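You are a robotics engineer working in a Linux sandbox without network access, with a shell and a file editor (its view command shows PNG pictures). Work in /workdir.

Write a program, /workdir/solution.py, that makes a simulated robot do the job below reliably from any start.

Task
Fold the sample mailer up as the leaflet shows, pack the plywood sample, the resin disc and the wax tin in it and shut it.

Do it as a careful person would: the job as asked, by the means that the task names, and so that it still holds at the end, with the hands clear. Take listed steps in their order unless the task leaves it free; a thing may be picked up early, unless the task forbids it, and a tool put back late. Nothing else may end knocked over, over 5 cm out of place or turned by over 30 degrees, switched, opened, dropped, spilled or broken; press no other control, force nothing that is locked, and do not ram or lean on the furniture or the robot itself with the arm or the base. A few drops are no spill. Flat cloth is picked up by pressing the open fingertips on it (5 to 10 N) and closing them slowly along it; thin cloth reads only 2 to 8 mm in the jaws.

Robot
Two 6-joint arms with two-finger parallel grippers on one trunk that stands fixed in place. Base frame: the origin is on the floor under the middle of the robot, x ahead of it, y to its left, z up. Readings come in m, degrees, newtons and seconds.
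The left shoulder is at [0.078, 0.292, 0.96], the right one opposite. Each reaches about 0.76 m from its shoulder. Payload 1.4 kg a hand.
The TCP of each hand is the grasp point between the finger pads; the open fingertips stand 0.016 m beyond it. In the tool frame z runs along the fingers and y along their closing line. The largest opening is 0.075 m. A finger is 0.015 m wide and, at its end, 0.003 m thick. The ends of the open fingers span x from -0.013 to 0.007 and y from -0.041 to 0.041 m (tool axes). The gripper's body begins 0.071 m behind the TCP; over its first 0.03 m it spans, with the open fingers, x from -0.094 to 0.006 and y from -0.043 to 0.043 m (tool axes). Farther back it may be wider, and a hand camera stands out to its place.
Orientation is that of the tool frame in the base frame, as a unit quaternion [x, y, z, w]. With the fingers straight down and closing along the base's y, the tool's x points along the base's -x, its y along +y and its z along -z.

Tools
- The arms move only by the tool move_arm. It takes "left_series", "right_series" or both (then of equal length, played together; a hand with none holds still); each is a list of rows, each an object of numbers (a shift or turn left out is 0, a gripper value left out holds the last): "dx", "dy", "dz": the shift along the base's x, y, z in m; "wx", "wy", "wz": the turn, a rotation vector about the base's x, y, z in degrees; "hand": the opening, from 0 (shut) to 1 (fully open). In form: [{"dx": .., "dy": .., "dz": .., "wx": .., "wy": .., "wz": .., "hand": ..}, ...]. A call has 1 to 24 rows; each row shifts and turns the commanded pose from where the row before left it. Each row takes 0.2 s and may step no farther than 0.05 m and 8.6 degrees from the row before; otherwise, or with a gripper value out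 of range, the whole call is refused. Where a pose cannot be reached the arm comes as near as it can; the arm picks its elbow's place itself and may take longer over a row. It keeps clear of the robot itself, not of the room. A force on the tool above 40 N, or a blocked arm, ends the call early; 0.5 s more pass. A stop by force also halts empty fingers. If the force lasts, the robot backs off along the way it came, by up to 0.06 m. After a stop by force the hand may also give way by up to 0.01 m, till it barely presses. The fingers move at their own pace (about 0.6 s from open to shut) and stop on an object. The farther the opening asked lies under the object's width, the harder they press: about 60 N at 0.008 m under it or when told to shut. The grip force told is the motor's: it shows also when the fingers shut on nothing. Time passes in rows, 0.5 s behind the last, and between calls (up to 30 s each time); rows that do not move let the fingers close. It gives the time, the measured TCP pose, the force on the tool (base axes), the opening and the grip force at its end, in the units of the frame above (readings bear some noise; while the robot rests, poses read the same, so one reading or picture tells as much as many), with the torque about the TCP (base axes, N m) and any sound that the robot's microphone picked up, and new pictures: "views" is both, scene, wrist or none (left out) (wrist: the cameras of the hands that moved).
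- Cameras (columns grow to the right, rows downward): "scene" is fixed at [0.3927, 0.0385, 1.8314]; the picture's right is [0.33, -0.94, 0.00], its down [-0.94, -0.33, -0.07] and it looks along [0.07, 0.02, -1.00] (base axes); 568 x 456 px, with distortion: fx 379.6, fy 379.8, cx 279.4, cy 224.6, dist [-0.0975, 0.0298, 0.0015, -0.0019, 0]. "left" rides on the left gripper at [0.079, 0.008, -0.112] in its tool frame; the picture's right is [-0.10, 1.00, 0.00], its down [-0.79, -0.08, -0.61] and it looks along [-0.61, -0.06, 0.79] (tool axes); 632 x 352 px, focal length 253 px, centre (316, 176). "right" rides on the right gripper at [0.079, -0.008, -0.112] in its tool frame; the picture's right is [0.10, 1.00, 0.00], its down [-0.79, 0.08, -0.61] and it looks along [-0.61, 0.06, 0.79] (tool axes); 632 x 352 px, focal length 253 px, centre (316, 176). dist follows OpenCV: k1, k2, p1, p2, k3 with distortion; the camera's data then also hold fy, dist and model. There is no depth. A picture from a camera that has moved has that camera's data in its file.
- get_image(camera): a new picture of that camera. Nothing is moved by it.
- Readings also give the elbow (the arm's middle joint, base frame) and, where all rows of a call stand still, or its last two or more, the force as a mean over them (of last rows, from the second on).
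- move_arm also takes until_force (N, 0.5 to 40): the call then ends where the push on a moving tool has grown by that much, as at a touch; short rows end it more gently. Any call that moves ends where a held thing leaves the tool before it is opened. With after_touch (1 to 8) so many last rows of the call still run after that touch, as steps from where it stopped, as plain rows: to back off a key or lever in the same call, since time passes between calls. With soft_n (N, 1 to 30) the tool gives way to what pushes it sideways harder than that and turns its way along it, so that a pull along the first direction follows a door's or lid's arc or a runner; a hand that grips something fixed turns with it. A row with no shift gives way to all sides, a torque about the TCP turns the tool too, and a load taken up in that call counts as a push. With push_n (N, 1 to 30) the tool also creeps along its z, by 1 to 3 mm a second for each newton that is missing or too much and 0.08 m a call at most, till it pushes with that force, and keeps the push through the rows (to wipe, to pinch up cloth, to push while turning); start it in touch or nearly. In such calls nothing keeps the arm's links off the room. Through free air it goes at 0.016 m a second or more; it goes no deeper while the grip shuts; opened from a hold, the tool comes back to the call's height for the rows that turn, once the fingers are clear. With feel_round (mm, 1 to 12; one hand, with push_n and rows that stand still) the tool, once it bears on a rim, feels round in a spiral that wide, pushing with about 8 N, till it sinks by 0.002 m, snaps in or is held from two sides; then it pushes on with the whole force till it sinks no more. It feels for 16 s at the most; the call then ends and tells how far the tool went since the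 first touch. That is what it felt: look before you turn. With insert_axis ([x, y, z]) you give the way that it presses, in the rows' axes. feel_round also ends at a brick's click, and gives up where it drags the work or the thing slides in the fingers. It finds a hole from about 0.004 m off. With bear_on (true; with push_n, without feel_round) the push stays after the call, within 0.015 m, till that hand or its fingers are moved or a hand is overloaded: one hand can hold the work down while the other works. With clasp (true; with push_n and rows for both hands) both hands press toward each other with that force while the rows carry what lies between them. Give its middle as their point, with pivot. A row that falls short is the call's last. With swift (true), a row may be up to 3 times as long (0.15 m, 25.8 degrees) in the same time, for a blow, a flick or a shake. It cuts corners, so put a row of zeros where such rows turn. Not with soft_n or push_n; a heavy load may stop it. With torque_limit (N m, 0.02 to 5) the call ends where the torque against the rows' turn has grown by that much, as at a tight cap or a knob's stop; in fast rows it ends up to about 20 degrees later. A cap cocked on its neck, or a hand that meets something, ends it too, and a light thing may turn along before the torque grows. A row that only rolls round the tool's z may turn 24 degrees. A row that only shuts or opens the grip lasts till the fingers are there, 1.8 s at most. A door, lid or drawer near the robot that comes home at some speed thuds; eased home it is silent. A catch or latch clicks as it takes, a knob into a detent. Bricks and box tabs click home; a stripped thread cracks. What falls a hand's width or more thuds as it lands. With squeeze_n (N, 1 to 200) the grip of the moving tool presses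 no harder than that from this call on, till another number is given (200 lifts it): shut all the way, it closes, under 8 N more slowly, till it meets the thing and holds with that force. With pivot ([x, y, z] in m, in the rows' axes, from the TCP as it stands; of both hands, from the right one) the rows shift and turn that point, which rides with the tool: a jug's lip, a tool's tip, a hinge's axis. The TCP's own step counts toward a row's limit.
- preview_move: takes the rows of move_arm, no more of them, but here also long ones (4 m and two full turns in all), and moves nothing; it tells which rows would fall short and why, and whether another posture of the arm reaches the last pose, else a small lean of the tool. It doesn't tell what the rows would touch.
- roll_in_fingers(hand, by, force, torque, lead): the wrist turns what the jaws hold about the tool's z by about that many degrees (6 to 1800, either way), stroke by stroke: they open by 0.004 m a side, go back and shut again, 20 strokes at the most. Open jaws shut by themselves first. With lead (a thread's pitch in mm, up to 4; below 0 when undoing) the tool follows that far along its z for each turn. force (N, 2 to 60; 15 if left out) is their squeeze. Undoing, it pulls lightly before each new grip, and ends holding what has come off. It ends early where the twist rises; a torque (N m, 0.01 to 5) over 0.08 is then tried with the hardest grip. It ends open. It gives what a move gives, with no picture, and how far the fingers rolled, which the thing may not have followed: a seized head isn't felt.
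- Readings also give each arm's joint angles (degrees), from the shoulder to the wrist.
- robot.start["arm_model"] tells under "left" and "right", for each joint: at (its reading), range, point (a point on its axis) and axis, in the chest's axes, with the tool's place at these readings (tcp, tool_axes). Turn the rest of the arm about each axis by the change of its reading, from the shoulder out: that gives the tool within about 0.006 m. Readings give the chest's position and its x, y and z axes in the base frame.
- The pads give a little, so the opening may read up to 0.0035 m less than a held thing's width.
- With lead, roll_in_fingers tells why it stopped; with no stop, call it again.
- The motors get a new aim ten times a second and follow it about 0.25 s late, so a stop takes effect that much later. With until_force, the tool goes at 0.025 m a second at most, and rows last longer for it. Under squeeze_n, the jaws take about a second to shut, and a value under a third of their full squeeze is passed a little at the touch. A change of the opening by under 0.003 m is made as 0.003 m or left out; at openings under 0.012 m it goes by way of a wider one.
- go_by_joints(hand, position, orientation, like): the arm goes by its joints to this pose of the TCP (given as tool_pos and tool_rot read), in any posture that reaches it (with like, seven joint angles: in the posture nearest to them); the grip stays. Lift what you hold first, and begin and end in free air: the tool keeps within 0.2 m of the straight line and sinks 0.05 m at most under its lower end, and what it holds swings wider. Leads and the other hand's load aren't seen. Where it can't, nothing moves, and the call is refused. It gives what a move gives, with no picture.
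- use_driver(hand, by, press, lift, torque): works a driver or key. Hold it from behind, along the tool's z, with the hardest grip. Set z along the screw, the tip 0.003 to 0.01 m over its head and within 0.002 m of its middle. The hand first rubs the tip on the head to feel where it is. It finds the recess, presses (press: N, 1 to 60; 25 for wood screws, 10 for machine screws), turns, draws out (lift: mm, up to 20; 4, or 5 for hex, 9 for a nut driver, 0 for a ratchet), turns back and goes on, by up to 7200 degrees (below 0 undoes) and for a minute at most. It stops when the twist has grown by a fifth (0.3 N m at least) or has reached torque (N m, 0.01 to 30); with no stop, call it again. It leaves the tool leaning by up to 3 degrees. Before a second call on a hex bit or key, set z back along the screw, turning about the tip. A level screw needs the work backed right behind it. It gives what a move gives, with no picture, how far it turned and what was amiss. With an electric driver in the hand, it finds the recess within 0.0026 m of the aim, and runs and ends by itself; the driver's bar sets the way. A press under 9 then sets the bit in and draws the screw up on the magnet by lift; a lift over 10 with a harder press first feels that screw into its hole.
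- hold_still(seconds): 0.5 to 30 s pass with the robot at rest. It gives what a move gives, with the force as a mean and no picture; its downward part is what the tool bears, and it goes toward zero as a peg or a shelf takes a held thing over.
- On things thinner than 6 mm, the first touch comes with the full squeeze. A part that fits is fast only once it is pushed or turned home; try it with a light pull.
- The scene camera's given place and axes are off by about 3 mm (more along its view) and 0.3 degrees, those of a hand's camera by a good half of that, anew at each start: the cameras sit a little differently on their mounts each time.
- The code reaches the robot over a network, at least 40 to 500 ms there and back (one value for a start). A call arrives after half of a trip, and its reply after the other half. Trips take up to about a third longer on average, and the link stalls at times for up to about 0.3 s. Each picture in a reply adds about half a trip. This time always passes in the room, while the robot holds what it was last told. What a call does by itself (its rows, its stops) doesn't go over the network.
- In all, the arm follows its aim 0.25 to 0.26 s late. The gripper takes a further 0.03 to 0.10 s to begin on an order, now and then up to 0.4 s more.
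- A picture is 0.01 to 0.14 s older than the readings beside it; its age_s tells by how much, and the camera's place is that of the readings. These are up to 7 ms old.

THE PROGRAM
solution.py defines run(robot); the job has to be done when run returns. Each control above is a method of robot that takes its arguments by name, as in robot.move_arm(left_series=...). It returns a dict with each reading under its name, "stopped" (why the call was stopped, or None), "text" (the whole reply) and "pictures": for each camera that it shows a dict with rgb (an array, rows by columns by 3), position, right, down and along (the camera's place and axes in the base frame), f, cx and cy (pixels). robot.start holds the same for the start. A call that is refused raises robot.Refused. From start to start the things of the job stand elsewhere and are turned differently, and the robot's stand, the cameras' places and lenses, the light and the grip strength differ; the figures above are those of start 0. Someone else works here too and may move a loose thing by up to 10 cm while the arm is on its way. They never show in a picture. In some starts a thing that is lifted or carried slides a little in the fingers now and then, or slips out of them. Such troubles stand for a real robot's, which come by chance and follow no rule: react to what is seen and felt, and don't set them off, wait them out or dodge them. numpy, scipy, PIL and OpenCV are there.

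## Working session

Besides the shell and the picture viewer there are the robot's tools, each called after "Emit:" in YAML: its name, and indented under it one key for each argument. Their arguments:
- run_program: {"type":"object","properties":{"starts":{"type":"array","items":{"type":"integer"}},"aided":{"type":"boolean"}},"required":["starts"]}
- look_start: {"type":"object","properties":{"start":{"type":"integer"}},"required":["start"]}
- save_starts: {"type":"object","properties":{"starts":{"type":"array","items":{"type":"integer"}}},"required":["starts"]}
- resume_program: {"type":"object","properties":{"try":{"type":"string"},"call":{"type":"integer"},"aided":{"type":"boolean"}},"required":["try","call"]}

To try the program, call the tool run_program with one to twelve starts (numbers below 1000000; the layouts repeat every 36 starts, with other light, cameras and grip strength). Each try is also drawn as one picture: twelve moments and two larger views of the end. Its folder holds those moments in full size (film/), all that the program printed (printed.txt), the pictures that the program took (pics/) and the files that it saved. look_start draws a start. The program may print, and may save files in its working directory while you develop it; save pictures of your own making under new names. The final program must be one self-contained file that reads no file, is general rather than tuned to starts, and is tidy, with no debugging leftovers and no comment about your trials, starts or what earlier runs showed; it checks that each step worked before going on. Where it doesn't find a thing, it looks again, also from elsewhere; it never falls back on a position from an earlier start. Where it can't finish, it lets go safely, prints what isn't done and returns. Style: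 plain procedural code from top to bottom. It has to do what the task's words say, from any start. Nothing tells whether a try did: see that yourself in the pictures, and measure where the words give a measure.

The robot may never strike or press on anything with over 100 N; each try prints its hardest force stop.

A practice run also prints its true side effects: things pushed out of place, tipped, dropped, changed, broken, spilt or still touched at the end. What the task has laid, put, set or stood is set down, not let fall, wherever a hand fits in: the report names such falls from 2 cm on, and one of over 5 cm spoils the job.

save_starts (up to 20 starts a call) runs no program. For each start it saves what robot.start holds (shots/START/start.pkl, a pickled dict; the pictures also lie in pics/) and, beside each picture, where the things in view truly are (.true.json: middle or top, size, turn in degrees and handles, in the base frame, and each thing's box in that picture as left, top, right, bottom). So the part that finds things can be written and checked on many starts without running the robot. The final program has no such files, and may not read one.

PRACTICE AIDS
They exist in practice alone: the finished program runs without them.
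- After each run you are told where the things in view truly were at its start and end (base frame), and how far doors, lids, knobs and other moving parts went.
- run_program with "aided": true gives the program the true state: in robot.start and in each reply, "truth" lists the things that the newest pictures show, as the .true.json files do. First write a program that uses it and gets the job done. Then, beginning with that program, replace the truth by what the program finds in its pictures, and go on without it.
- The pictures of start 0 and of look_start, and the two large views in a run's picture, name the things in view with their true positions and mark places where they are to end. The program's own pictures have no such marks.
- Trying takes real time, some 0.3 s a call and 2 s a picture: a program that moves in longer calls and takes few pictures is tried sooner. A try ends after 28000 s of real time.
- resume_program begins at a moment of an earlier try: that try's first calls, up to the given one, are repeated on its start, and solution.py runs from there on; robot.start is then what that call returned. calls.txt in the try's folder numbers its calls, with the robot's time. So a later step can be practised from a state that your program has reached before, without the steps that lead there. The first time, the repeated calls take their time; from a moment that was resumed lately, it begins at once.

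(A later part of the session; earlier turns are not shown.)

```bash
cd /workdir && cat src/f_fold.py
```

```text
# ---------------------------------------------------------------- folding

def check(crease, *names, slid=3.0):
    """Looks how a crease stands after it was bent, and where the mailer has slid to."""
    may_have_slid(slid, slid / 2.5)
    shares = look("scene", *names, guesses=[{crease: angle} for angle in range(0, 111, 10)])
    say('check ' + crease); est()
    if max(shares) < 0.5:
        raise Trouble("the mailer does not look as it should")
    return folds()[crease]


def stand_by(**places):
    """Takes the hands to places beside the mailer, each given as for at(), and makes sure how the mailer lies."""
    for _ in range(5):
        before = S["x"][POSE].copy()
        move(220, **{hand: way_to(hand, at(hand, *place), 110) for hand, place in places.items()})
        may_have_slid(2, 1)
        if not agreed(look("scene", *HANDS)):
            search_mailer()
        elif not put_right() and abs(S["x"][POSE] - before).max() < 15:
            return
    raise Trouble("the mailer does not stay where the hands can work on it")


def put_right():
    """Moves a mailer that has strayed back to where both hands can work on it; says whether it did."""
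    goal = np.array([max(WORK_X, S["edge"] + 60), 0, -90])
    off = S["x"][POSE] - goal
    astray = abs(off[1]) > 55 or abs(off[2]) > 11
    if folds()["front"] < 15:
        if astray or abs(S["x"][0] - blank_goal()[0]) > 20:
            slide_blank()
            return True
    elif folds()["front"] < 55:
        if abs(off[0]) > 14:
            shove_blank(-off[0])
            return True
    elif astray or not 382 < S["x"][0] < max(430, goal[0] + 16):
        slide_box(goal)
        return True
    return False


def shove_blank(way):
    """Shoves the blank away from the chest, or towards it, by the edges of both side walls."""
    sense = np.sign(way)
    tool, ahead = held(70, 14, 60) if way > 0 else held(90, 30, -90), mailer_frame()[0] @ [0, sense, 0]
    move(**{hand: way_to(hand, at(hand, (190, -60 * sense, 7), tool), 100) for hand in HANDS})
    for hand in HANDS:
        press(hand, 8, 3)
    move(60, **{hand: [shifted(aimed(hand), ahead * (abs(way) + 14) - [0, 0, 2])] for hand in HANDS})
    move(**{hand: [shifted(aimed(hand), -28 * ahead + [0, 0, rise]) for rise in (5, 100)] for hand in HANDS})
    S["x"][0] += way
    check("front", *HANDS, slid=8)


def grip_front(hand, force=24):
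    """Takes the front wall between the jaws and presses the box on the table."""
    tool, y = held(180, 14, 0), -47.5 - 42 * cos(folds()["front"])
    go(hand, at(hand, (63, y - 12, 100), tool, 36), at(hand, (56, y, 72), tool, 36), at(hand, (48, y, 38), tool, 36))
    go(hand, at(hand, (48, y, 38), tool))
    press(hand, force, 5)
    say('front gripped', hand)


def free_front(hand):
    go(hand, shifted(aimed(hand), [0, 0, true_arm(hand)[0][2] - aimed(hand)[0][2]]))
    go(hand, (*aimed(hand)[:2], 30))
    let_go(hand, 55)


def slide_box(goal):
    """Slides the box to a pose by its front wall."""
    hand = "left" if S["x"][1] > 0 else "right"
    move(220, **{OTHER[hand]: way_to(OTHER[hand], aside(OTHER[hand]), 130),
                 hand: way_to(hand, at(hand, (165, -50, 130), held(160, 20, 0), 36), 130)})
    grip_front(hand, 5)
    tip = tip_of(hand)
    S["x"][POSE] = goal
    go(hand, at(hand, tip, held(180, 14, 0)), speed=50)
    free_front(hand)
    go(hand, at(hand, (165, -50, 130), held(160, 20, 0), 36))
    check("front", hand, slid=8)


def poke(hand, name, y, tool, pushes, lift, enough):
    """Gets a flat panel to stand off the table, by a push on its edge and a quick lift through two places."""
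    def pad(x, z):
        return at(hand, (x, y, z), tool, 60, -1)

    edge = 135.5 if name == "wing" else 219.0
    go(hand, pad(edge + 8, 45))
    look(hand)
    for push in pushes:
        go(hand, pad(edge + 7, 5))
        press(hand, 10, 4)
        touch = level = tip_of(hand, -1)[2]
        for depth in (-5, 5, 13, push - 5, push):
            go(hand, pad(edge - depth, level), speed=40)
            level = max(touch - 2.5, level + np.clip((lift_force(hand) - 7) / 5, -1, 2.5))
        say(f'push {push} touch {touch:.1f} level {level:.1f}', hand, finger=-1)
        go(hand, pad(lift[0][0] - push, lift[0][1] + touch), pad(lift[1][0], lift[1][1] + touch), speed=250)
        wait(2)
        say('up', hand, finger=-1)
        go(hand, pad(edge, lift[1][1]), pad(edge + 12, 45))
        expect({hand + " " + name: 16}, 12)
        if name == "top":
            expect({hand + " outer": 2, hand + " inner": 2}, 3)
        may_have_slid(1.5, 0.7)
        look(hand)
        say('free', hand, finger=-1); est()
        if free_edge(hand, "wing" if name == "wing" else "inner", edge)[2] > enough:
            return
    raise Trouble(f"the {hand} {name} does not come up")


def free_edge(hand, panel, x):
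    """Where the point of a panel is now that lay at this x when flat."""
    r, shift = panel_frames(own_folds(hand))["right " + panel]
    return r @ [x, 160 if panel == "wing" else 0, 0] + shift


def lid_tool(angle):
    return held(*[np.interp(angle, [0, 40, 75, 110, 146], values) for values in
                  ([65, 62, 85, 130, 170], [52, 52, 48, 42, 35], [-25, -27, -10, 10, 20])])


def too_far(hand):
    """How far the flat wing lies beyond easy reach, or too near the leaflet; the hands then lean to the front."""
    x, y, _ = at(hand, (240, 136, 0), DOWN)[0]
    return np.clip(max(np.hypot(x - 60, y - 300 * SIDE[hand]) - 477, 1.7 * (x + 95 - leaflet_at(y, 60))), 0, 100)


def lift_by_wing(hand, crease, angle):
    """Slides a finger under the raised wing to its root, and bends the blank up about a crease that is held down."""
    far = too_far(hand)
    tool, y = held(80 - 0.25 * far, 54, -12 - 0.25 * far), 165 - 0.13 * far

    def root(lift, x=80):
        return at(hand, turn([lift, 0, 0]) @ [x, y - crease, 0] + [0, crease, 0], tool)

    wedged = at(hand, (89, y, 5), tool)
    if go(hand, at(hand, (150, y, 60), tool), at(hand, (146, y, 5), tool)) and go(hand, wedged, speed=60):
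        say('wedged', hand)
        go(hand, root(5, 84), *map(root, np.linspace(12, angle, 7)), speed=120)
        wait(3)
        say('lifted', hand)
        go(hand, *map(root, np.linspace(angle, 22, 6)[1:]))
    go(hand, root(18, 150))


def own_folds(hand, **changes):
    """The creases' angles with this hand's end of the box taken as the right one."""
    angles = {name.replace(hand, "right"): angle for name, angle in folds().items() if OTHER[hand] not in name}
    return {**angles, **{name if name in PANELS else "right " + name.replace("_", " "): angle
                         for name, angle in changes.items()}}


def ear_tool(name, angle):
    if name == "front ear":
        return held(45, 33, -10)
    return held(*[np.interp(angle, [0, 45, 90, 120, 155], values) for values in
                  ([45, 45, 45, 48, 55], [43, 41, 42, 42, 42], [-15, -18, -55, -80, -92])])


def fold_ear(hand, name):
    """Sweeps an ear round till it nearly lies on its wall, so that it springs back to square."""
    def pose(angle, gap=0.0):
        return against(hand, "right " + name, (122, -64 if name == "front ear" else 66),
                       own_folds(hand, **{name: angle}), ear_tool(name, angle), gap)

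    r, _ = mailer_frame()
    outward = r @ [-SIDE[hand], 0, 0]
    start = folds()[hand + " " + name]
    go(hand, shifted(pose(start, 10), 50 * outward + [0, 0, 50]), pose(start, 10))
    say('before', hand)
    follow(hand, map(pose, (25, 50, 75, 100, 122, 142, 157, 160)))
    wait(3)
    say('held', hand)
    go(hand, *[pose(angle, 4) for angle in (135, 110, 85, 65)])
    go(hand, shifted(pose(65, 4), 50 * outward + [0, 0, 50]))
    expect({hand + " " + name: 92}, 8)


def push_front(hand, angles, seconds):
    """Bends the front wall in through these angles."""
    tool = held(180, 38, 0)

    def pose(angle, gap=0.0):
        spot = (38, -46.5 - np.interp(angle, [28, 60, 90], [26, 38, 47]))
        return against(hand, "front", spot, own_folds(hand, front=angle), tool, gap, level=True)

    start = folds()["front"]
    go(hand, shifted(pose(start, 12), [0, 0, 50]), pose(start, 12))
    follow(hand, map(pose, angles), mailer_frame()[0] @ [0, 12 if start < 50 else 3, 0])
    wait(seconds)
    say('held', hand)
    go(hand, *[pose(angle, 4) for angle in (130, 110, 90, 70) if angle < angles[-1]])
    go(hand, at(hand, (100, -100, 90), tool))
    expect({"front": 81}, 4)


def push_back(hand, angles, seconds):
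    """Bends the back wall in through these angles, by a push on the far corner of the flap."""
    def pose(angle, gap=0.0):
        bent = np.interp(angle, [start, start + 20], [0, 10 if start < 55 else 4])
        return against(hand, "flap", (64, 215), own_folds(hand, back=angle, lid=bent), lid_tool(angle), gap)

    start, outward = folds()["back"], mailer_frame()[0] @ [-SIDE[hand], 0, 0]
    go(hand, at(hand, (200, 60, 150), lid_tool(start)), shifted(pose(start, 14), 100 * outward), pose(start, 14))
    follow(hand, map(pose, angles))
    wait(seconds)
    say('held', hand)
    go(hand, *[pose(angle, 4) for angle in (125, 105, 85, 65) if angle < angles[-1]])
    go(hand, shifted(pose(65, 4), 110 * outward))
    expect({"back": 79, "lid": 2}, 4)


def flatten_wing(hand):
    """Pinches the wing that served as a handle flat against the lid, so that the side wall can roll past it."""
    r, shift = panel_frames(folds())["lid"]
    tool = turn([folds()["back"] + folds()["lid"] - 90, 0, 0]) @ held(180, 55, 0)

    def jaws(x, ahead, opening):
        return at(hand, r @ [x, 152, CARD / 2 + ahead] + shift, tool, opening)

    go(hand, at(hand, (190, 20, 130), held(160, 50, 0), 56), jaws(160, 12, 56), jaws(76, 12, 56))
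    go(hand, jaws(76, 0, 0))
    wait(3)
    say('wing pinched', hand)
    go(hand, jaws(76, 6, 44))
    go(hand, jaws(160, 6, 44), at(hand, (190, 0, 130), held(130, 36, 0), 44))
    expect({hand + " wing": 14}, 6)


def tilted(tilt, lean=30):
    """Jaws across a side wall, the hand tilted outward, and leaning to the front to keep clear of the lid."""
    return turn([0, tilt, 0]) @ held(90, lean, -90)


def crease_side(hand):
    """Stands a side's inner wall up by a push on its edge, and bends it far back, so that it stays square."""
    def pad(x, z, tilt):
        return at(hand, (x, -20, z), tilted(tilt, 26), 70, -1)

    if free_edge(hand, "inner", 219)[2] < 14:
        poke(hand, "top", -20, tilted(6, 26), (24, 26, 28, 28, 30, 32), [(210, 30), (175, 62)], 9)
    x, _, z = free_edge(hand, "inner", 219)
    z = max(6, z - 8)
    go(hand, pad(x + 12, z, 20), pad(x - 3, z, 20))
    go(hand, pad(194, max(z, 26), 20), pad(181, 46, 20), pad(163, 56, 22))
    go(hand, pad(147, 47, 28), pad(129, 41, 32), pad(113, 31, 35), pad(107, 20, 35))
    wait(3)
    say('over', hand, finger=-1)
    go(hand, pad(125, 36, 35), pad(150, 48, 28), pad(180, 45, 10), pad(195, 100, 10))
    expect({hand + " top": 88, hand + " inner": 5, hand + " outer": 2}, 6)


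def raise_side(hand):
    """Lifts the outer wall by the standing inner wall, so that it stays off the table."""
    def grip(outer, opening=0.0):
        tilt = -0.1 * outer
        tip = 98.2 + 58 * cos(outer) + 36 * sin(tilt), -14, 1.3 + 58 * sin(outer) + 36 * cos(tilt)
        return at(hand, tip, tilted(tilt), opening)

    go(hand, shifted(grip(0, 44), [0, 0, 60]), grip(0, 44))
    go(hand, grip(0), squeeze_n=30)
    say('gripped', hand)
    go(hand, *map(grip, (15, 30, 45, 60, 76)))
    wait(2)
    say('raised', hand)
    go(hand, *map(grip, (60, 45)))
    go(hand, grip(45, 50), squeeze_n=200)
    go(hand, at(hand, (135, -15, 125), tilted(0), 46), at(hand, (190, -15, 120), tilted(25), 46))
    expect({hand + " outer": 42, hand + " top": 66, hand + " inner": 0}, 8)


def across(hand, x, z, opening=0.0):
    return at(hand, (x, 0, z), tilted(0, 32), opening)


def roll_side(hand):
    """Takes the side's top between the jaws, rolls it over the ears and squeezes it; False where it is blocked."""
    def jaws(x, z, tilt, opening):
        return at(hand, (x, np.interp(z, [10, 38], [0, -8]) if tilt < 10 else -8 - tilt / 6, z),
                  tilted(tilt, 32 - tilt / 7), opening, -1)

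    go(hand, jaws(215, 50, 52, 54), jaws(176, 18, 52, 54), jaws(150, 15, 52, 54))
    say('before', hand, finger=-1)
    if not follow(hand, [jaws(*values) for values in (
            (134, 28, 52, 54), (115, 43, 52, 54), (100, 48, 50, 54), (99, 48, 38, 54), (100, 44, 20, 52),
            (102, 38, 2, 48), (103, 24, 0, 44), (103, 12, 0, 40))]):
        say('BLOCKED', hand, finger=-1)
        go(hand, across(hand, 100, 95, 54))
        return False
    go(hand, across(hand, 89, 12, 30))
    go(hand, across(hand, 89, 12), squeeze_n=200)
    go(hand, across(hand, 94, 12))
    tab(hand, 'squeezed')
    return True


def drag_inner(hand, wall):
    """Draws the inner wall down with the jaws closed lightly across the side; a hard grip would clamp it."""
    for _ in range(6):
        go(hand, across(hand, wall, 30, 20))
        go(hand, across(hand, wall, 30), squeeze_n=17)
        if S["reply"][hand + "_grip_force"] < 25:
            break
    for z in (24, 18, 12, 7):
        if not go(hand, across(hand, wall, z), speed=35) or lift_force(hand) > 27:
            break
    tab(hand, 'dragged 17')
    go(hand, (*aimed(hand)[:2], 20), squeeze_n=200)


def seat_tab(hand):
    """Works the squeezed inner wall down till its tab clicks into the slot, and then right home."""
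    clicks, wall = S["clicks"], tip_of(hand)[0]
    go(hand, across(hand, wall, 12, 20))
    for _ in range(4):
        drag_inner(hand, wall)
        if S["clicks"] > clicks:
            drag_inner(hand, wall)
            break
    go(hand, across(hand, wall, max(20, tip_of(hand)[2]), 30))
    tab(hand, 'open')
    go(hand, at(hand, (wall, -7, 78), tilted(0), 30), at(hand, (wall, -10, 90), tilted(0), 30))


def lift_walls(holder, worker):
    """Gives the front and back creases a first bend, lifting the blank by a wing of the lid."""
    stand_by(**{holder: ((90, 90, 110), held(120, 24, -45), 60),
                worker: ((170, 130 - 0.4 * too_far(worker), 100), held(90, 22, -77), 60)})
    if folds()["back"] > 28:
        return
    far = too_far(worker)
    if folds()[worker + " wing"] < 25:
        hold(holder, (58, 128), held(120, 24 + 0.06 * far, -45 - 0.2 * far))
        poke(worker, "wing", 166 - 0.13 * far, held(90, 22 + 0.14 * far, -77), (22, 23, 25, 25, 27, 29),
             [(130, 22), (101, 36)], 19)
    for crease, y, spot, tool, angle, enough in (
            ("front", -46.5, (-10, -59), held(175, 16 + 0.08 * far, -40 - 0.2 * far), 74, 22),
            ("back", 46.5, (45, 20), held(180, 35, -25), 87, 35)):
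        if folds()[crease] > enough:
            continue
        for more in (0, 5, 9):
            go(holder, shifted(aimed(holder), [0, 0, 50]), at(holder, (50, 20, 90), tool))
            hold(holder, spot, tool, 20)
            may_have_slid(2, 1)
            look(worker)
            lift_by_wing(worker, y, angle + more)
            go(holder, shifted(aimed(holder), [0, 0, 12]), speed=15)
            move(**{holder: [shifted(aimed(holder), [0, 0, 50])],
                    worker: [at(worker, (190, 90 - 0.6 * too_far(worker), 120), held(85, 30, -12))]})
            expect({crease: enough + 7, worker + " wing": 32}, 6)
            if check(crease, holder, worker, slid=10 if crease == "front" else 4) > enough:
                break
        else:
            raise Trouble(f"the {crease} wall does not lift")


def stand_walls(holder, worker):
    """Bends the front wall and then the back wall far in, so that they spring back upright."""
    for _ in range(3):
        stand_by(**{holder: ((150, 0, 100), held(160, 30, 0)), worker: ((190, -20, 110), held(130, 33, 0))})
        hold(holder, (45, 22), held(180, 30, 0), 30)
        go(worker, at(worker, (110, -112, 90), held(180, 36, 0)))
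        may_have_slid(2, 1)
        look(worker)
        start = folds()["front"]
        push_front(worker, [start + 6, *[a for a in (48, 62, 77, 92, 107, 122, 136, 148, 150) if a > start + 10]], 8)
        let_go(holder, 70)
        if check("front", worker, holder) > 75:
            break
    else:
        raise Trouble("the front wall does not stand")
    for _ in range(3):
        stand_by(**{holder: ((150, 15, 110), held(120, 30, -5)), worker: ((200, -20, 120), held(130, 36, 0))})
        hold(holder, (150, 25), held(90, 30, -5), 28)
        start = folds()["back"]
        push_back(worker, [start + 10, *[a for a in (70, 90, 108, 124, 136, 143) if a > start + 15]], 8)
        let_go(holder, 70)
        if check("back", holder) > 74:
            break
    else:
        raise Trouble("the back wall does not stand")
    for _ in range(2):
        flatten_wing(worker)
        if check(worker + " wing", worker) < 19:
            break


def hold_bottom(holder, worker):
    """Presses the box down from inside, at the end that is not worked on."""
    tool = held(90, 31, -65)
    stand_by(**{holder: ((190, -22, 115), tool), worker: ((200, 0, 110), held(60, 35, -10))})
    go(holder, at(holder, (55, -18, 110), tool))
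    hold(holder, (48, -2), tool, 25)
    may_have_slid(1, 0.5)


def leave_bottom(holder):
    tool = held(90, 31, -65)
    go(holder, *[at(holder, place, tool) for place in ((48, -4, 30), (50, -8, 80), (55, -18, 110), (190, -22, 115))])


def fold_ears(worker):
    hold_bottom(OTHER[worker], worker)
    for name in ("back ear", "front ear"):
        for _ in range(3):
            fold_ear(worker, name)
            expect({wall: folds()[wall] for wall in ("front", "back")}, 4)
            if check(worker + " " + name, worker, slid=1) > 72:
                break
        else:
            raise Trouble(f"the {worker} {name} does not stay in")
    go(worker, at(worker, (200, 0, 110), held(60, 35, -10)))
    leave_bottom(OTHER[worker])


def square_walls(worker):
    """Nudges the front and back walls upright again, so that the ears lie where the side walls will come."""
    go(worker, at(worker, (200, 0, 130), held(70, 38, -10)))
    push_back(worker, (78, 88, 92), 1.5)
    go(worker, at(worker, (200, 0, 130), held(120, 38, 0)), at(worker, (130, -90, 110), held(180, 38, 0)))
    push_front(worker, (82, 89, 92), 1.5)
    go(worker, at(worker, (200, -40, 110), held(130, 20, 0)))
    say('squared')


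def check_side(hand):
    """Looks how far a side has got: the angles of its outer wall and its top."""
    names = [hand + " " + name for name in ("outer", "top", "inner")]
    go(hand, at(hand, (190, -15, 110), tilted(15), 60))
    may_have_slid(1.5, 0.7)
    look(hand, "scene", guesses=[dict(zip(names, angles)) for angles in (
        (0, 0, 0), (2, 25, 4), (2, 55, 5), (2, 88, 5), (20, 75, 3), (45, 55, 3), (46, 58, 58), (89, 72, 104))])
    say('side'); est()
    return folds()[names[0]], folds()[names[1]]


def lock_side(worker):
    """Stands a side's outer wall up and rolls its inner wall in, till the tab clicks or two tries have failed."""
    def of(*names):
        return [worker + " " + name for name in names]

    hold_bottom(OTHER[worker], worker)
    clicks, rolls, nudges = S["clicks"], 0, 0
    for _ in range(11):
        outer, top = check_side(worker)
        if outer < 28 and top < 62:
            crease_side(worker)
        elif outer < 28:
            raise_side(worker)
        elif not S["locked"] and nudges <= rolls + (folds()["back"] < 77):
            square_walls(worker)
            nudges += 1
        else:
            rolls += 1
            if roll_side(worker):
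                seat_tab(worker)
            expect(dict(zip(of("outer", "top", "inner"), (89, 72, 104))), 8)
            if S["clicks"] > clicks or rolls == 2:
                break
    if S["clicks"] > clicks:
        S["locked"].append(worker)
        expect(dict.fromkeys(of("outer", "top", "inner", "front ear", "back ear"), 90), 2)
        expect({"front": 88, "back": 87.5}, 2)
        go(worker, at(worker, (170, -10, 110), tilted(15)))
    else:
        check_side(worker)
    leave_bottom(OTHER[worker])
    may_have_slid(4, 1.5)
    expect({hand + " wing": folds()[hand + " wing"] for hand in HANDS}, 6)
    look("scene", *HANDS)
    say(f'locked {S["locked"]}'); est()


def lock_sides():
    """Locks both sides. One that will not click is tried again after the other, which squares the walls."""
    for worker in HANDS * 3:
        if worker not in S["locked"]:
            lock_side(worker)
    if len(S["locked"]) < 2:
        raise Trouble("a side wall's tab does not click into its slot")
```

```bash
cd /workdir && grep -n "== stage\|TROUBLE" runs/082_start35/debug.txt; wc runs/082_start35/debug.txt; cat f.sh; grep -n -i "stop" runs/082_start35/calls.txt | head
```

```text
1:    == stage 0
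27:    == stage 1
69:    == stage 2
140:    == stage 3
162:    == stage 4
189:    == stage 5
357:    TROUBLE the mailer is not to be seen
373:    TROUBLE the mailer is not to be seen
  374  4696 30222 runs/082_start35/debug.txt
#!/bin/bash
# f.sh RUN START FROM TO [drop-regex]: lines between two stage marks
sed -n "/== stage $3/,/== stage $4/p" runs/$1_start$2/debug.txt | sed -E "s/ (${5:-xxx})=[-0-9.~]+//g; s/np\.(float|int)64//g" | cut -c1-${W:-200}
```

View /workdir/runs/082_start35/film.png

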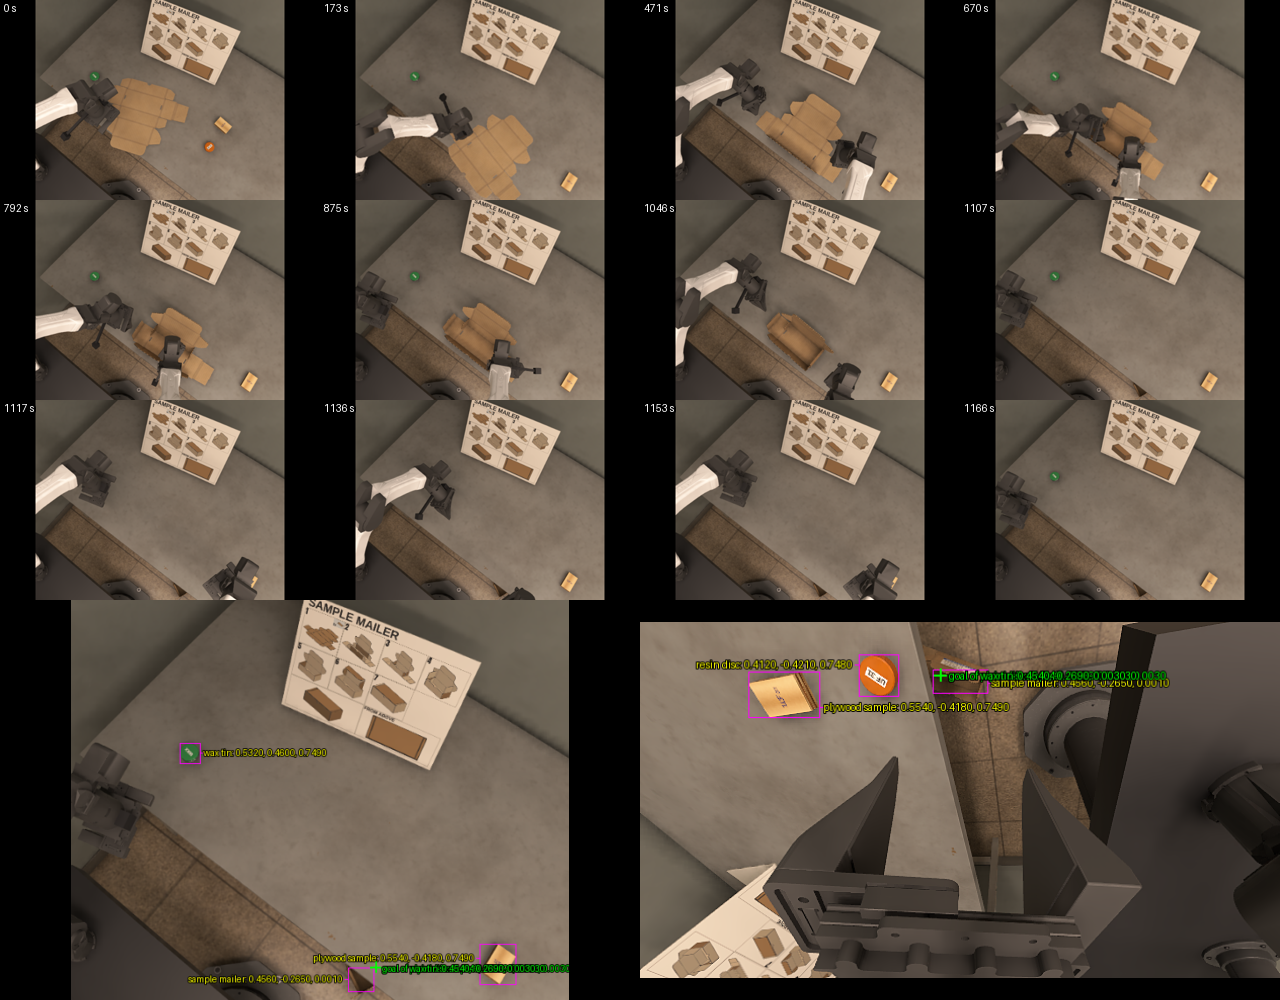

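```bash
cd /workdir && sed -n 189,360p runs/082_start35/debug.txt | sed -E "s/np\.(float|int)64//g" | cut -c1-260
```

```text
    == stage 5
    sought [453.5   6.  -86.7] [72.  92.4 72.5] near [453.6   6.  -86.7] [71.6 92.4 72.5]
#519 636s/961 side front=79.2 back=67.1 LFE=1.4 LT=0.8 LI=0.9 RFE=1.2 RBE=86.7 RW=0.3 RT=1.1 RI=0.9 M[447.  -1. 741.] -88 t0
   est  [454.    5.9 -86.7] back=67~0 LFE=92~8 LBE=85~1 LW=17~0 RFE=92~8 RBE=88~1
#530 647s/978 push 24 touch 1.4 level 3.4 L [214.1 -20.    3.2] F[-3.8  8.5 12.4] o60 front=79.2 back=67.1 LFE=1.3 LBE=84.6 LT=0.4 LI=1.4 RFE=1.2 RBE=86.6 RW=0.3 RT=1.1 M[448.  -1. 741.] -87 t0
#532 651s/984 up L [179.6 -17.   60.1] F[ 0.1  0.5 -1.5] o60 front=79.2 back=67.1 LFE=1.3 LBE=84.6 LW=17.8 LT=2.3 RFE=1.2 RBE=86.6 RT=1.1 M[448.   0. 741.] -87 t0
#534 652s/987 free L [232.6 -17.7  44.7] F[ 0.6 -1.1  1.1] o60 front=79.2 back=67.1 LFE=1.3 LBE=84.6 LT=2.3 RFE=1.2 RBE=86.6 RW=0.3 RT=1.1 M[448.   0. 741.] -87 t0
   est  [454.1   5.3 -86.5] back=67~0 LFE=92~8 LBE=85~1 LW=17~0 RFE=92~8 RBE=88~1
#543 661s/1003 push 26 touch 1.8 level 2.3 L [214.1 -19.8   3.8] F[-1.4  9.  11.6] o60 front=79.2 back=67.1 LFE=1.3 LBE=84.6 LT=2.9 LI=2.0 RFE=1.2 RBE=86.6 RW=0.3 RT=1.1 M[448.   0. 741.] -87 t0
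#545 665s/1009 up L [182.7 -22.9  61.7] F[-0.4  1.6 -0.8] o60 front=79.2 back=67.1 LFE=1.4 LBE=84.6 LW=17.8 LO=3.1 LT=43.3 LI=18.9 RFE=1.2 RBE=86.6 RT=1.1 M[449.   0. 741.] -87 t0
#547 666s/1013 free L [231.9 -20.   45. ] F[-0.5 -1.1  1. ] o60 front=79.2 back=67.1 LFE=1.4 LBE=84.6 LT=18.9 LI=5.1 RFE=1.2 RBE=86.6 RW=0.3 RT=1.1 M[449.   0. 741.] -87 t0
   est  [454.5   5.7 -86.3] back=67~0 LFE=92~8 LBE=85~1 LW=17~0 LT=22~3 LI=2~3 RFE=92~8 RBE=88~1
#551 674s/1029 over L [110.3 -19.7  18.7] F[-1.3  0.4  1.7] o70 front=79.2 back=67.1 LFE=1.4 LBE=94.9 LW=17.8 LT=152.1 LI=14.7 RFE=1.2 RBE=86.6 RT=1.1 M[449.   0. 741.] -87 t0
#555 677s/1040 side front=79.2 back=67.1 LFE=1.4 LT=87.0 LI=7.3 RFE=1.2 RBE=86.6 RW=0.3 RT=1.0 RI=0.9 M[449.   0. 741.] -87 t0
   est  [456.    6.7 -86.3] back=67~0 LFE=92~8 LBE=85~1 LW=17~0 LO=3~1 LT=90~4 RFE=92~8 RBE=88~1
#557 683s/1048 gripped L [156.4 -12.8  36.7] F[-1.4  0.7  0.6] o2 front=79.2 back=67.1 LFE=1.4 LBE=84.9 LW=17.8 LO=0.7 LT=82.0 LI=7.2 RFE=1.2 RBE=86.6 RW=0.3 RT=1.0 RI=0.9 M[450.   1. 741.] -87 t0
   !! 558 ['stopped in row 5 (right hand): the force on the tool passed its limit at 46 N (the readings are from after the stop); the commanded pose is now the measured one']
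#559 688s/1058 raised L [147.6 -15.4  83.3] F[ 2.7 -0.2 -3.9] o2 front=86.9 back=67.1 LFE=1.0 LBE=84.9 LW=17.9 LO=3.4 LT=85.5 LI=6.3 RFE=0.9 RBE=86.6 RO=3.5 RT=4.9 M[451.   6. 762.] -86 t9
   pic 565 left 0.65
   pic 565 scene 0.63
    guess {'left outer': 2, 'left top': 88, 'left inner': 5} 10984
#565 694s/1069 side front=83.1 back=67.1 LFE=1.0 LW=17.9 LT=87.0 LI=5.6 RFE=1.0 RBE=86.6 RW=0.3 RO=0.7 RT=1.0 RI=1.2 M[452.   4. 741.] -85 t0
   est  [458.6   9.8 -84.7] back=67~0 LFE=92~8 LBE=85~1 LW=17~0 LO=2~1 LT=89~4 LI=3~4 RFE=92~8 RBE=88~1
#567 699s/1076 gripped L [150.4 -13.7  36.9] F[ 0.2 -0.6 -0.5] o2 front=82.9 back=67.2 LFE=1.0 LBE=84.8 LW=17.9 LT=83.3 LI=5.1 RFE=1.0 RBE=86.6 RW=0.3 RO=0.4 RT=1.0 RI=1.2 M[451.  -3. 742.] -86 t0
#569 704s/1085 raised L [128.3 -17.2  91. ] F[ 1.2  9.6 -8.1] o2 front=86.4 back=67.2 LFE=1.1 LBE=84.8 LW=17.9 LO=3.6 LT=89.0 LI=1.7 RFE=1.3 RBE=86.6 RO=3.6 RT=6.9 M[450.  -6. 765.] -86 t10
#575 710s/1096 side front=83.1 back=67.1 LFE=1.3 LW=17.9 LT=81.0 LI=4.6 RFE=1.5 RBE=86.5 RO=0.8 RT=1.0 M[451.  -5. 741.] -86 t0
   est  [458.6   2.2 -85.4] back=67~0 LFE=92~8 LBE=85~1 LW=17~0 LO=4~1 LT=74~4 LI=10~4 RFE=92~8 RBE=88~1
#577 715s/1101 gripped L [150.  -12.6  37.4] F[ 0.8  0.1 -0.7] o2 front=82.9 back=67.4 LFE=1.3 LBE=84.7 LW=17.9 LT=83.8 LI=4.9 RFE=1.4 RBE=86.5 RO=0.6 RT=1.0 M[449. -10. 742.] -87 t0
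#579 720s/1110 raised L [126.7 -16.5  89.7] F[ 1.5  7.  -5.1] o2 front=59.0 back=67.4 LFE=11.3 LBE=84.7 LW=17.9 LO=7.8 LT=86.2 RFE=15.5 RBE=86.5 RO=10.2 RT=1.3 M[450. -14. 759.] -86 t10
#585 725s/1121 side front=66.5 back=67.3 LFE=0.5 LW=17.9 LT=81.5 LI=6.0 RFE=2.2 RBE=86.5 RO=0.8 RT=1.2 M[451. -13. 741.] -86 t0
   est  [458.3  -5.9 -85.4] back=67~0 LFE=92~8 LBE=86~1 LW=17~0 LO=5~1 LT=79~5 LI=6~6 RFE=92~8 RBE=88~1
#587 731s/1127 gripped L [150.3 -13.9  36.7] F[-0.2  0.2  0.7] o2 front=66.7 back=67.4 LFE=0.5 LBE=84.6 LW=17.9 LT=83.6 LI=5.0 RFE=2.2 RBE=86.5 RO=0.5 RT=1.1 M[450. -18. 742.] -87 t0
#589 735s/1135 raised L [131.4 -15.8  89.2] F[ -1.8  12.5 -10.5] o2 front=66.7 back=67.4 LFE=0.6 LBE=84.6 LW=17.9 LO=3.3 LT=89.9 LI=1.7 RFE=2.3 RBE=86.5 RO=3.3 RT=7.0 M[451. -18. 765.] -86 t10
   !! 591 ["left hand out of reach, approached as far as the arm can: row 1 (row 1: the arm can't take that pose from this posture; short by 0.0 m and 4.0 degrees)"]
#596 743s/1147 side front=66.8 back=67.3 LFE=0.5 LW=17.9 LT=81.9 LI=5.0 RFE=2.2 RBE=86.5 RO=0.8 RT=0.9 M[451. -17. 742.] -86 t0
   est  [458.8  -9.9 -85.6] back=67~0 LFE=92~8 LBE=86~1 LW=17~0 LO=5~1 LT=74~4 LI=10~4 RFE=92~8 RBE=88~1
#598 748s/1153 gripped L [143.4 -11.3  43.3] F[-1.   0.4  0.6] o2 front=66.9 back=67.6 LFE=0.5 LBE=84.5 LW=17.9 LT=85.5 LI=4.9 RFE=2.2 RBE=86.4 RO=0.5 RT=0.9 M[451. -27. 742.] -87 t0
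#600 753s/1163 raised L [122.2 -12.8  93.6] F[ 1.7  7.9 -8.1] o2 front=60.3 back=67.6 LFE=1.2 LBE=84.5 LW=17.9 LO=3.3 LT=90.1 LI=1.7 RFE=16.9 RBE=86.4 RO=10.8 M[452. -29. 760.] -86 t11
   pic 606 left 0.65
    rival [(0.647887323943662), (0.8556701030927835)] [(0.8260869565217391), (0.8655172413793103)] 48
#606 758s/1174 side front=66.5 back=67.6 LFE=0.6 LBE=84.5 LW=17.9 LT=83.5 LI=5.2 RFE=4.1 RBE=86.4 RO=0.7 RT=1.0 M[453. -27. 742.] -86 t0
   est  [460.3 -19.3 -85.5] back=68~0 LFE=92~8 LBE=86~1 LW=17~0 LO=6~1 LT=77~5 LI=7~6 RFE=92~8 RBE=88~1
#608 764s/1180 gripped L [143.4 -12.4  41.5] F[ 0.4 -1.4  0.4] o2 front=66.8 back=67.9 LFE=0.6 LBE=84.4 LW=17.9 LT=85.7 LI=4.6 RFE=4.1 RBE=86.4 RT=1.0 M[453. -36. 742.] -87 t0
#610 768s/1191 raised L [123.4 -14.   93.7] F[ 1.9  9.8 -8.7] o2 front=54.2 back=67.9 LFE=1.9 LBE=84.4 LW=17.9 LO=3.5 LT=89.6 LI=1.8 RFE=16.0 RBE=86.4 RO=11.3 M[455. -36. 760.] -86 t11
   !! 612 ["left hand out of reach, approached as far as the arm can: row 1 (row 1: the arm can't take that pose from this posture; short by 0.0 m and 4.0 degrees)"]
#617 776s/1204 side front=66.5 back=67.8 LFE=0.7 LBE=84.4 LW=17.9 LT=83.3 LI=5.3 RFE=4.0 RBE=86.3 RO=0.8 RT=1.0 M[456. -35. 741.] -86 t0
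   est  [462.8 -27.9 -85. ] back=68~0 LFE=92~8 LBE=86~1 LW=17~0 LO=6~1 LT=78~5 LI=5~6 RFE=92~8 RBE=88~1
#619 782s/1210 gripped L [145.1 -10.6  42.3] F[-0.4 -0.2 -0.4] o2 front=66.8 back=67.7 LFE=0.7 LBE=84.4 LW=17.9 LT=85.8 LI=4.7 RFE=4.0 RBE=86.3 RO=0.3 RT=1.0 M[455. -43. 742.] -86 t0
   !! 620 ['stopped in row 5 (right hand): the force on the tool passed its limit at 40 N (the readings are from after the stop); the commanded pose is now the measured one']
#621 786s/1220 raised L [136.3 -13.8  84. ] F[ 1.9 -1.5 -1. ] o2 front=63.2 back=67.7 LFE=1.0 LBE=84.4 LW=17.9 LO=3.0 LT=84.9 LI=5.9 RFE=8.8 RBE=86.3 RO=6.1 M[456. -40. 758.] -85 t8
   pic 627 left 0.55
   pic 627 scene 0.0
   pic 627 left 0.62
    rival [(0.5544554455445545), 0.0] [(0.6222222222222222), (0.8360655737704918)] 7915
#627 791s/1229 side front=66.6 back=67.5 LFE=0.7 LBE=84.3 LW=17.9 LT=82.0 LI=4.3 RFE=5.4 RBE=86.3 RO=0.7 M[455. -48. 742.] -86 t0
   est  [463.4 -40.3 -85.5] back=68~0 LFE=92~8 LBE=86~1 LW=17~0 LO=6~1 LT=79~4 LI=3~4 RFE=92~8 RBE=87~1
#629 797s/1234 gripped L [149.4 -14.8  37.3] F[-0.1 -0.1  0.4] o2 front=66.7 back=67.5 LFE=0.7 LBE=84.3 LW=17.9 LT=83.6 LI=5.0 RFE=5.4 RBE=86.2 RO=0.5 M[454. -52. 742.] -87 t0
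#631 801s/1243 raised L [128.1 -18.4  91.6] F[ 1.6  8.4 -7.9] o2 front=57.1 back=67.5 LFE=1.7 LBE=84.3 LW=17.9 LO=3.4 LT=85.9 LI=2.4 RFE=17.4 RBE=86.2 RO=11.6 M[455. -56. 761.] -86 t12
#637 806s/1252 side front=66.5 back=67.3 lid=-0.3 LFE=0.7 LBE=84.3 LW=17.9 LT=82.3 LI=5.2 RFE=4.7 RBE=86.2 RO=0.8 M[456. -56. 742.] -86 t0
   est  [464.6 -48.8 -85.6] back=68~0 LFE=92~8 LBE=86~1 LW=17~0 LO=6~1 LT=78~5 LI=6~6 RFE=92~8 RBE=87~1
#639 812s/1257 gripped L [154.  -14.2  39.5] F[-0.9  0.1  1.8] o2 front=66.6 back=67.3 lid=-0.3 LFE=0.7 LBE=84.3 LW=17.9 LT=83.0 LI=5.9 RFE=4.7 RBE=86.2 RO=0.5 M[454. -57. 742.] -87 t0
#641 816s/1266 raised L [127.7 -16.2  89.7] F[ 2.6  8.  -8. ] o2 front=60.0 back=67.3 lid=-0.3 LFE=1.5 LBE=84.3 LW=17.9 LO=3.3 LT=88.0 LI=1.8 RFE=16.4 RBE=86.2 RO=10.5 M[457. -64. 759.] -86 t10
#647 822s/1276 side front=66.5 back=67.0 lid=-0.4 LFE=0.8 LBE=84.3 LW=17.9 LT=82.6 LI=5.1 RFE=5.3 RBE=86.2 RO=0.7 M[458. -65. 741.] -86 t0
   est  [466.6 -57.3 -85.5] back=68~0 LFE=92~8 LBE=86~1 LW=17~0 LO=7~1 LT=77~5 LI=5~6 RFE=92~8 RBE=87~1
#649 827s/1282 gripped L [151.9 -15.1  38.3] F[-0.4 -0.1 -0.3] o2 front=66.6 back=67.0 lid=-0.4 LFE=0.8 LBE=84.3 LW=17.9 LT=83.1 LI=5.6 RFE=5.3 RBE=86.2 RO=0.5 M[456. -67. 742.] -87 t0
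   !! 650 ['the left forearm leant on something, up to 9 N']
   !! 651 ['the left forearm leant on something, up to 9 N']
#651 832s/1291 raised L [128.9 -16.4  90.5] F[ 1.1 14.1 -9.2] o2 front=57.3 back=67.0 lid=-0.4 LFE=1.8 LBE=84.3 LW=17.9 LO=3.4 LT=86.0 LI=2.5 RFE=16.5 RBE=86.2 RO=11.0 M[460. -71. 760.] -86 t11
   !! 652 ['the left forearm leant on something, up to 7 N']
#657 838s/1302 side front=66.5 back=67.1 lid=-0.5 LFE=0.8 LBE=84.2 LW=17.9 LT=81.2 LI=4.8 RFE=5.0 RBE=86.2 RO=0.8 M[460. -70. 741.] -85 t0
   est  [468.3 -62.9 -84.8] back=68~0 LFE=92~8 LBE=86~1 LW=17~0 LO=5~1 LT=72~4 LI=11~4 RFE=92~8 RBE=87~1
   pic 661 scene 0.69
   pic 661 scene 0.69
    sought [468.5 -63.4 -84.5] [69.  84.7 79.5] near [468.5 -63.4 -84.5] [68.8 84.7 79. ]
#661 842s/1309 locked [] LFE=0.8 LBE=84.2 LW=17.9 LT=81.2 LI=4.8 RFE=5.0 RBE=86.2 RO=0.8 RT=1.1 RI=1.0 M[460. -70. 741.] -85 t0
   est  [468.5 -63.4 -84.5] back=68~0 LFE=92~8 LBE=86~1 LW=18~1 LO=4~1 LT=72~3 LI=13~3 RFE=92~8 RBE=87~1
    sought [468.8 -63.3 -84.6] [71.1 87.  85.8] near [468.8 -63.3 -84.6] [71.1 87.  85.8]
   pic 676 scene 0.66
   pic 676 scene 0.0
    sought [488. -16. -72.] [0.] near [462.3 -22.1 -85.2] [65.6]
#677 862s/1338 right 7 planned 465-21j -86 est [463.4 -22.8 -84.6] front=66.9 back=67.7 lid=-0.4 flap=0.4 LBE=84.2 RFE=5.0 RBE=87.0 M[455. -29. 741.] -86 t0
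   pic 687 scene 0.67
   pic 687 scene 0.0
    sought [524.  40. 116.] [0.] near [451.9  10.  -91. ] [67.3]
   pic 688 right 0.56
   pic 690 scene 0.68
   pic 690 right 0.53
   pic 690 scene 0.0
   pic 690 right 0.0
    sought [528.  40. 120.] [0. 0.] near [453.5   8.6 -90. ] [68.4 52.9]
#690 874s/1355 right 7 planned 455+8j -91 est [453.5   8.6 -90. ] front=66.9 back=68.9 flap=0.4 LBE=84.2 LI=4.8 RFE=3.4 RBE=86.7 M[448.   3. 741.] -91 t0
    sought [454.4   9.2 -89.8] [70.2 92.8 88.5] near [454.3   9.2 -89.8] [72.  92.8 88.5]
   pic 708 scene 0.67
   pic 708 scene 0.68
    rival [(0.8362068965517241), (0.6715686274509803)] [(0.8869565217391304), (0.678391959798995)] 154
#708 895s/1385 side front=66.9 back=68.9 LFE=0.8 LBE=84.2 LW=18.0 LT=81.2 LI=4.8 RFE=3.4 M[448.   3. 741.] -91 t0
   est  [452.6   7.7 -89.4] back=68~0 LFE=92~8 LBE=85~1 LW=19~1 LO=4~0 LT=73~2 LI=12~2 RFE=92~8 RBE=87~1
#721 908s/1406 push 24 touch 0.1 level 2.9 R [213.5 -20.    1.9] F[-3.6 -7.5  7.9] o60 front=66.9 back=68.9 LFE=0.8 LBE=84.2 LT=81.1 LI=4.8 RFE=3.4 RBE=86.7 RI=1.0 M[449.   2. 741.] -91 t0
#723 912s/1412 up R [179.3 -21.3  55.7] F[ 0.5 -0.1 -1.2] o60 front=66.9 back=68.9 LFE=0.8 LBE=84.2 LT=81.1 LI=4.8 RFE=3.5 RBE=86.7 RT=1.8 RI=-0.5 M[449.   2. 741.] -91 t0
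#725 913s/1416 free R [231.6 -21.1  43.7] F[ 0.1 -0.3  1.5] o60 front=66.9 back=68.9 LFE=0.8 LBE=84.2 LT=81.1 LI=4.8 RFE=3.5 RT=1.8 RI=-0.5 M[449.   2. 741.] -91 t0
   est  [453.5   8.3 -89.2] front=4~2 back=68~0 LFE=92~8 LBE=85~1 LW=19~1 LO=4~0 LT=73~2 LI=12~2 RFE=93~8 RBE=87~1
#734 922s/1430 push 26 touch 0.4 level 2.7 R [213.8 -18.    2.5] F[-3.3 -9.4 11.9] o60 front=66.9 back=68.9 LFE=0.8 LBE=84.2 LT=81.1 LI=4.8 RFE=3.5 RBE=86.7 RT=1.6 RI=1.4 M[449.   2. 741.] -91 t0
#736 926s/1435 up R [177.3 -19.8  60.6] F[ 0.  -1.  -1.4] o60 front=66.9 back=68.9 LFE=0.8 LBE=84.2 LT=81.1 LI=4.8 RFE=3.6 RBE=86.7 RT=10.6 RI=2.2 M[450.   2. 741.] -91 t0
#738 927s/1439 free R [233.4 -19.3  44.6] F[1.8 0.4 0.4] o60 front=66.9 back=68.9 LFE=0.8 LBE=84.2 LT=81.1 LI=4.8 RFE=3.6 RT=10.6 RI=2.2 M[450.   2. 741.] -91 t0
   est  [454.6   8.2 -89.4] front=4~2 back=68~0 LFE=92~8 LBE=85~1 LW=19~1 LO=4~0 LT=73~2 LI=12~2 RFE=93~8 RBE=87~1 RT=12~3
#742 935s/1451 over R [112.6 -18.5  17.4] F[-1.  -1.9  3.4] o70 front=66.9 back=68.9 LFE=0.8 LBE=84.2 LT=81.1 LI=4.9 RFE=3.9 RBE=93.9 RT=153.6 RI=11.9 M[450.   1. 741.] -91 t0
#746 938s/1460 side front=66.9 back=68.9 LFE=0.8 LBE=84.2 LW=18.0 LT=81.1 LI=4.9 RFE=3.9 RT=87.8 RI=5.7 M[450.   1. 741.] -91 t0
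   est  [454.2   7.2 -89.8] front=4~2 back=68~0 LFE=92~8 LBE=85~1 LW=19~1 LO=4~0 LT=73~2 LI=12~2 RFE=93~8 RBE=86~1 RO=3~1 RT=89~4
#748 943s/1467 gripped R [155.7 -14.2  33.7] F[-1.8 -0.5 -0.2] o2 front=67.0 back=68.9 LFE=0.7 LBE=84.2 LW=18.0 LT=81.1 LI=4.9 RFE=3.9 RBE=86.8 RT=83.6 RI=6.2 M[451.   1. 741.] -91 t0
#750 948s/1476 raised R [117.  -16.5  87.7] F[-0.3 -3.2 -1.2] o2 front=51.6 back=68.9 LFE=1.3 LBE=84.2 LO=1.3 LT=81.1 RFE=72.3 RBE=86.8 RO=65.8 RT=35.7 RI=-1.7 M[453.  -5. 742.] -93 t0
#756 953s/1488 side front=64.1 back=68.9 LFE=1.3 LBE=84.2 LO=1.0 LT=81.1 LI=4.9 RFE=46.7 RO=28.8 RT=61.7 RI=3.2 M[453.  -5. 741.] -93 t0
   est  [457.2   1.3 -91.2] front=4~2 back=68~0 LFE=92~8 LBE=85~1 LW=19~1 LO=4~0 LT=73~2 LI=12~2 RFE=93~8 RBE=86~1 RO=29~1 RT=63~4
#762 963s/1504 held R [ 64.4  46.9 169.1] F[ 2.6 -1.  -0.4] o0 front=64.3 back=87.5 lid=6.6 flap=3.4 LFE=1.3 LBE=84.1 LW=4.2 LO=0.9 LT=81.1 LI=4.9 RI=3.2 M[451.  -6. 741.] -95 t0
#770 977s/1526 held R [ 38.1 -51.9  47.9] F[-1.4 -1.2 -1.8] o0 front=88.3 back=79.8 lid=1.2 LFE=1.3 LBE=84.1 LW=17.4 LO=0.8 LT=81.1 LI=4.9 RFE=39.1 RBE=86.8 RO=5.7 M[453.  -7. 741.] -94 t0
#773 982s/1533 squared front=80.7 back=79.8 lid=1.2 LFE=1.3 LBE=84.1 LW=17.4 LO=0.8 LT=81.1 LI=4.9 RFE=39.7 RT=62.2 RI=3.2 M[453.  -7. 741.] -94 t0
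   pic 776 right 0.0
    guess {'right outer': 2, 'right top': 88, 'right inner': 5} 3994
#776 984s/1539 side front=80.7 back=79.8 lid=1.2 LFE=1.3 LBE=84.1 LW=17.4 LO=0.8 LT=81.1 LI=4.9 RT=62.2 RI=3.2 M[453.  -7. 741.] -94 t0
   est  [459.1   0.3 -92.7] front=82~1 back=79~1 LFE=92~8 LBE=85~1 LW=19~1 LO=4~0 LT=73~2 LI=12~2 RFE=93~8 RBE=86~1 RO=12~1 RT=68~3 RI=-2~3
#778 989s/1547 gripped R [155.1 -16.6  35.6] F[-2.  -1.2 -0.4] o2 front=79.8 back=79.7 lid=1.2 LFE=1.3 LBE=84.1 LW=17.4 LO=0.7 LT=81.1 LI=4.9 RFE=39.5 RBE=86.8 RO=12.5 RT=70.8 RI=6.4 M[453.  -7. 741.] -94 t0
#780 994s/1556 raised R [110.  -15.7  88.4] F[ 0.1 -2.3 -4.1] o2 front=59.3 back=79.7 LFE=1.3 LBE=84.1 LO=2.9 LT=81.1 RFE=77.6 RBE=86.8 RO=70.3 RT=25.2 M[453.  -8. 746.] -94 t3
#786 999s/1569 side front=65.1 back=79.6 lid=1.2 LFE=1.2 LBE=84.1 LW=17.5 LO=1.1 LT=81.1 LI=4.9 RT=51.1 RI=3.7 M[453.  -8. 741.] -94 t0
   est  [460.   -1.2 -93.3] front=82~1 back=80~1 LFE=92~8 LBE=85~1 LW=18~1 LO=4~0 LT=73~2 LI=12~2 RFE=93~8 RBE=86~1 RO=33~1 RT=58~4 RI=-5~5
#787 1002s/1573 before R [150.3 -16.3  14. ] F[-2.2 -1.9 -0.7] o54 front=59.8 back=79.6 lid=1.2 LFE=1.2 LBE=84.1 LW=17.5 LO=1.1 LT=81.1 LI=4.9 RFE=61.3 RBE=86.7 RO=42.1 RT=99.9 RI=7.3 M[453.  -8. 741.] -94 t0
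#798 squeezed fr=60.7 bk=80.8 O=89.9 T=69.4 I=110.7 tab x=91.85 z=2.54 open 8.6 grip 31 F[3.2 1.8 1.7] tip [93.9  2.2 10.9]
   !! 803 ['heard: click']
#805 dragged 17 fr=61.1 bk=87.1 O=90.4 T=94.1 I=86.4 tab x=91.85 z=-0.44 open 9.4 grip 23 F[-9.7 -2.1 21.9] tip [94.3  3.2 14.3]
#816 dragged 17 fr=61.1 bk=88.2 O=90.4 T=94.1 I=86.4 tab x=91.85 z=-0.44 open 9.4 grip 20 F[-7.6 -1.1 19.9] tip [94.4  3.7 14.9]
#818 open fr=61.1 bk=88.2 O=89.5 T=93.9 I=85.4 tab x=90.58 z=-0.30 open 30.1 grip 0 F[ 0.6 -1.2 -1.2] tip [93.6  0.  16.2]
   pic 824 scene 0.61
   pic 824 scene 0.6
   pic 824 left 0.68
   pic 824 right 0.66
    sought [443.8  -0.2 -93.2] [60.2 67.7 66.2] near [461.6  -1.3 -93.5] [61.4 91.5 90. ]
#824 1043s/1650 locked ['right'] LFE=1.2 LBE=84.1 LW=17.5 LO=0.8 LT=81.1 LI=4.9 RFE=89.1 RBE=89.3 RO=89.5 RT=93.9 RI=85.4 M[454.  -8. 741.] -94 t0
   est  [461.6  -1.3 -93.5] front=88~2 back=88~1 LFE=92~8 LBE=85~1 LW=18~1 LO=4~0 LT=73~2 LI=12~2 RFE=90~2 RBE=90~2 RO=88~1 RT=90~2 RI=90~2
   pic 828 scene 0.6
   pic 828 scene 0.59
    sought [461.9  -0.9 -93.6] [59.3 82.8 85.9] near [462.   -1.  -93.5] [59.8 82.1 86.2]
#857 1079s/1695 front gripped R [ 46.4 -49.8   9.2] F[ 2.1  1.4 -0.4] o0 front=60.0 back=88.4 flap=1.3 LFE=1.2 LBE=84.1 RFE=89.1 RBE=89.4 RO=89.5 RT=93.9 RI=85.3 M[452.  -8. 741.] -95 t0
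   pic 864 scene 0.65
   pic 864 right 0.67
    guess {'front': 0} 5901
   pic 864 scene 0.58
   pic 864 scene 0.65
   pic 864 right 0.67
    guess {'front': 0} 5922
   pic 864 scene 0.59
    sought [ 417.1   -5.6 -108.1] [58.7 72.5] near [ 417.1   -5.5 -108. ] [58.4 72.7]
#864 1085s/1708 check front front=60.0 back=88.4 flap=1.3 LBE=84.1 LW=17.6 RFE=89.1 RBE=89.4 RO=89.5 RT=93.9 RI=85.3 M[408. -11. 741.] -109 t0
   est  [ 417.1   -5.5 -108. ] front=4~2 back=88~0 LFE=90~7 LBE=85~1 LW=18~1 LO=3~0 LT=73~2 LI=12~2 RFE=90~2 RBE=90~2 RO=88~1 RT=90~2 RI=90~2
   pic 868 scene 0.65
   pic 868 scene 0.65
    sought [ 416.3   -5.3 -108.2] [65.3 84.9 95.4] near [ 416.3   -5.3 -108.2] [65.3 85.5 94.4]
   pic 874 scene 0.0
   !! 875 ['heard: thud']
   pic 881 scene 0.0
   pic 881 left 0.0
   pic 881 right 0.0
   pic 888 scene 0.0
   pic 888 left None
   pic 888 right 0.0
   pic 895 scene 0.0
   pic 895 left 0.0
   pic 895 right 0.0
   pic 902 scene 0.0
   pic 902 left 0.0
   pic 902 right 0.0
    TROUBLE the mailer is not to be seen
   pic 911 scene 0.0
   pic 911 left 0.0
   pic 911 right 0.0
```

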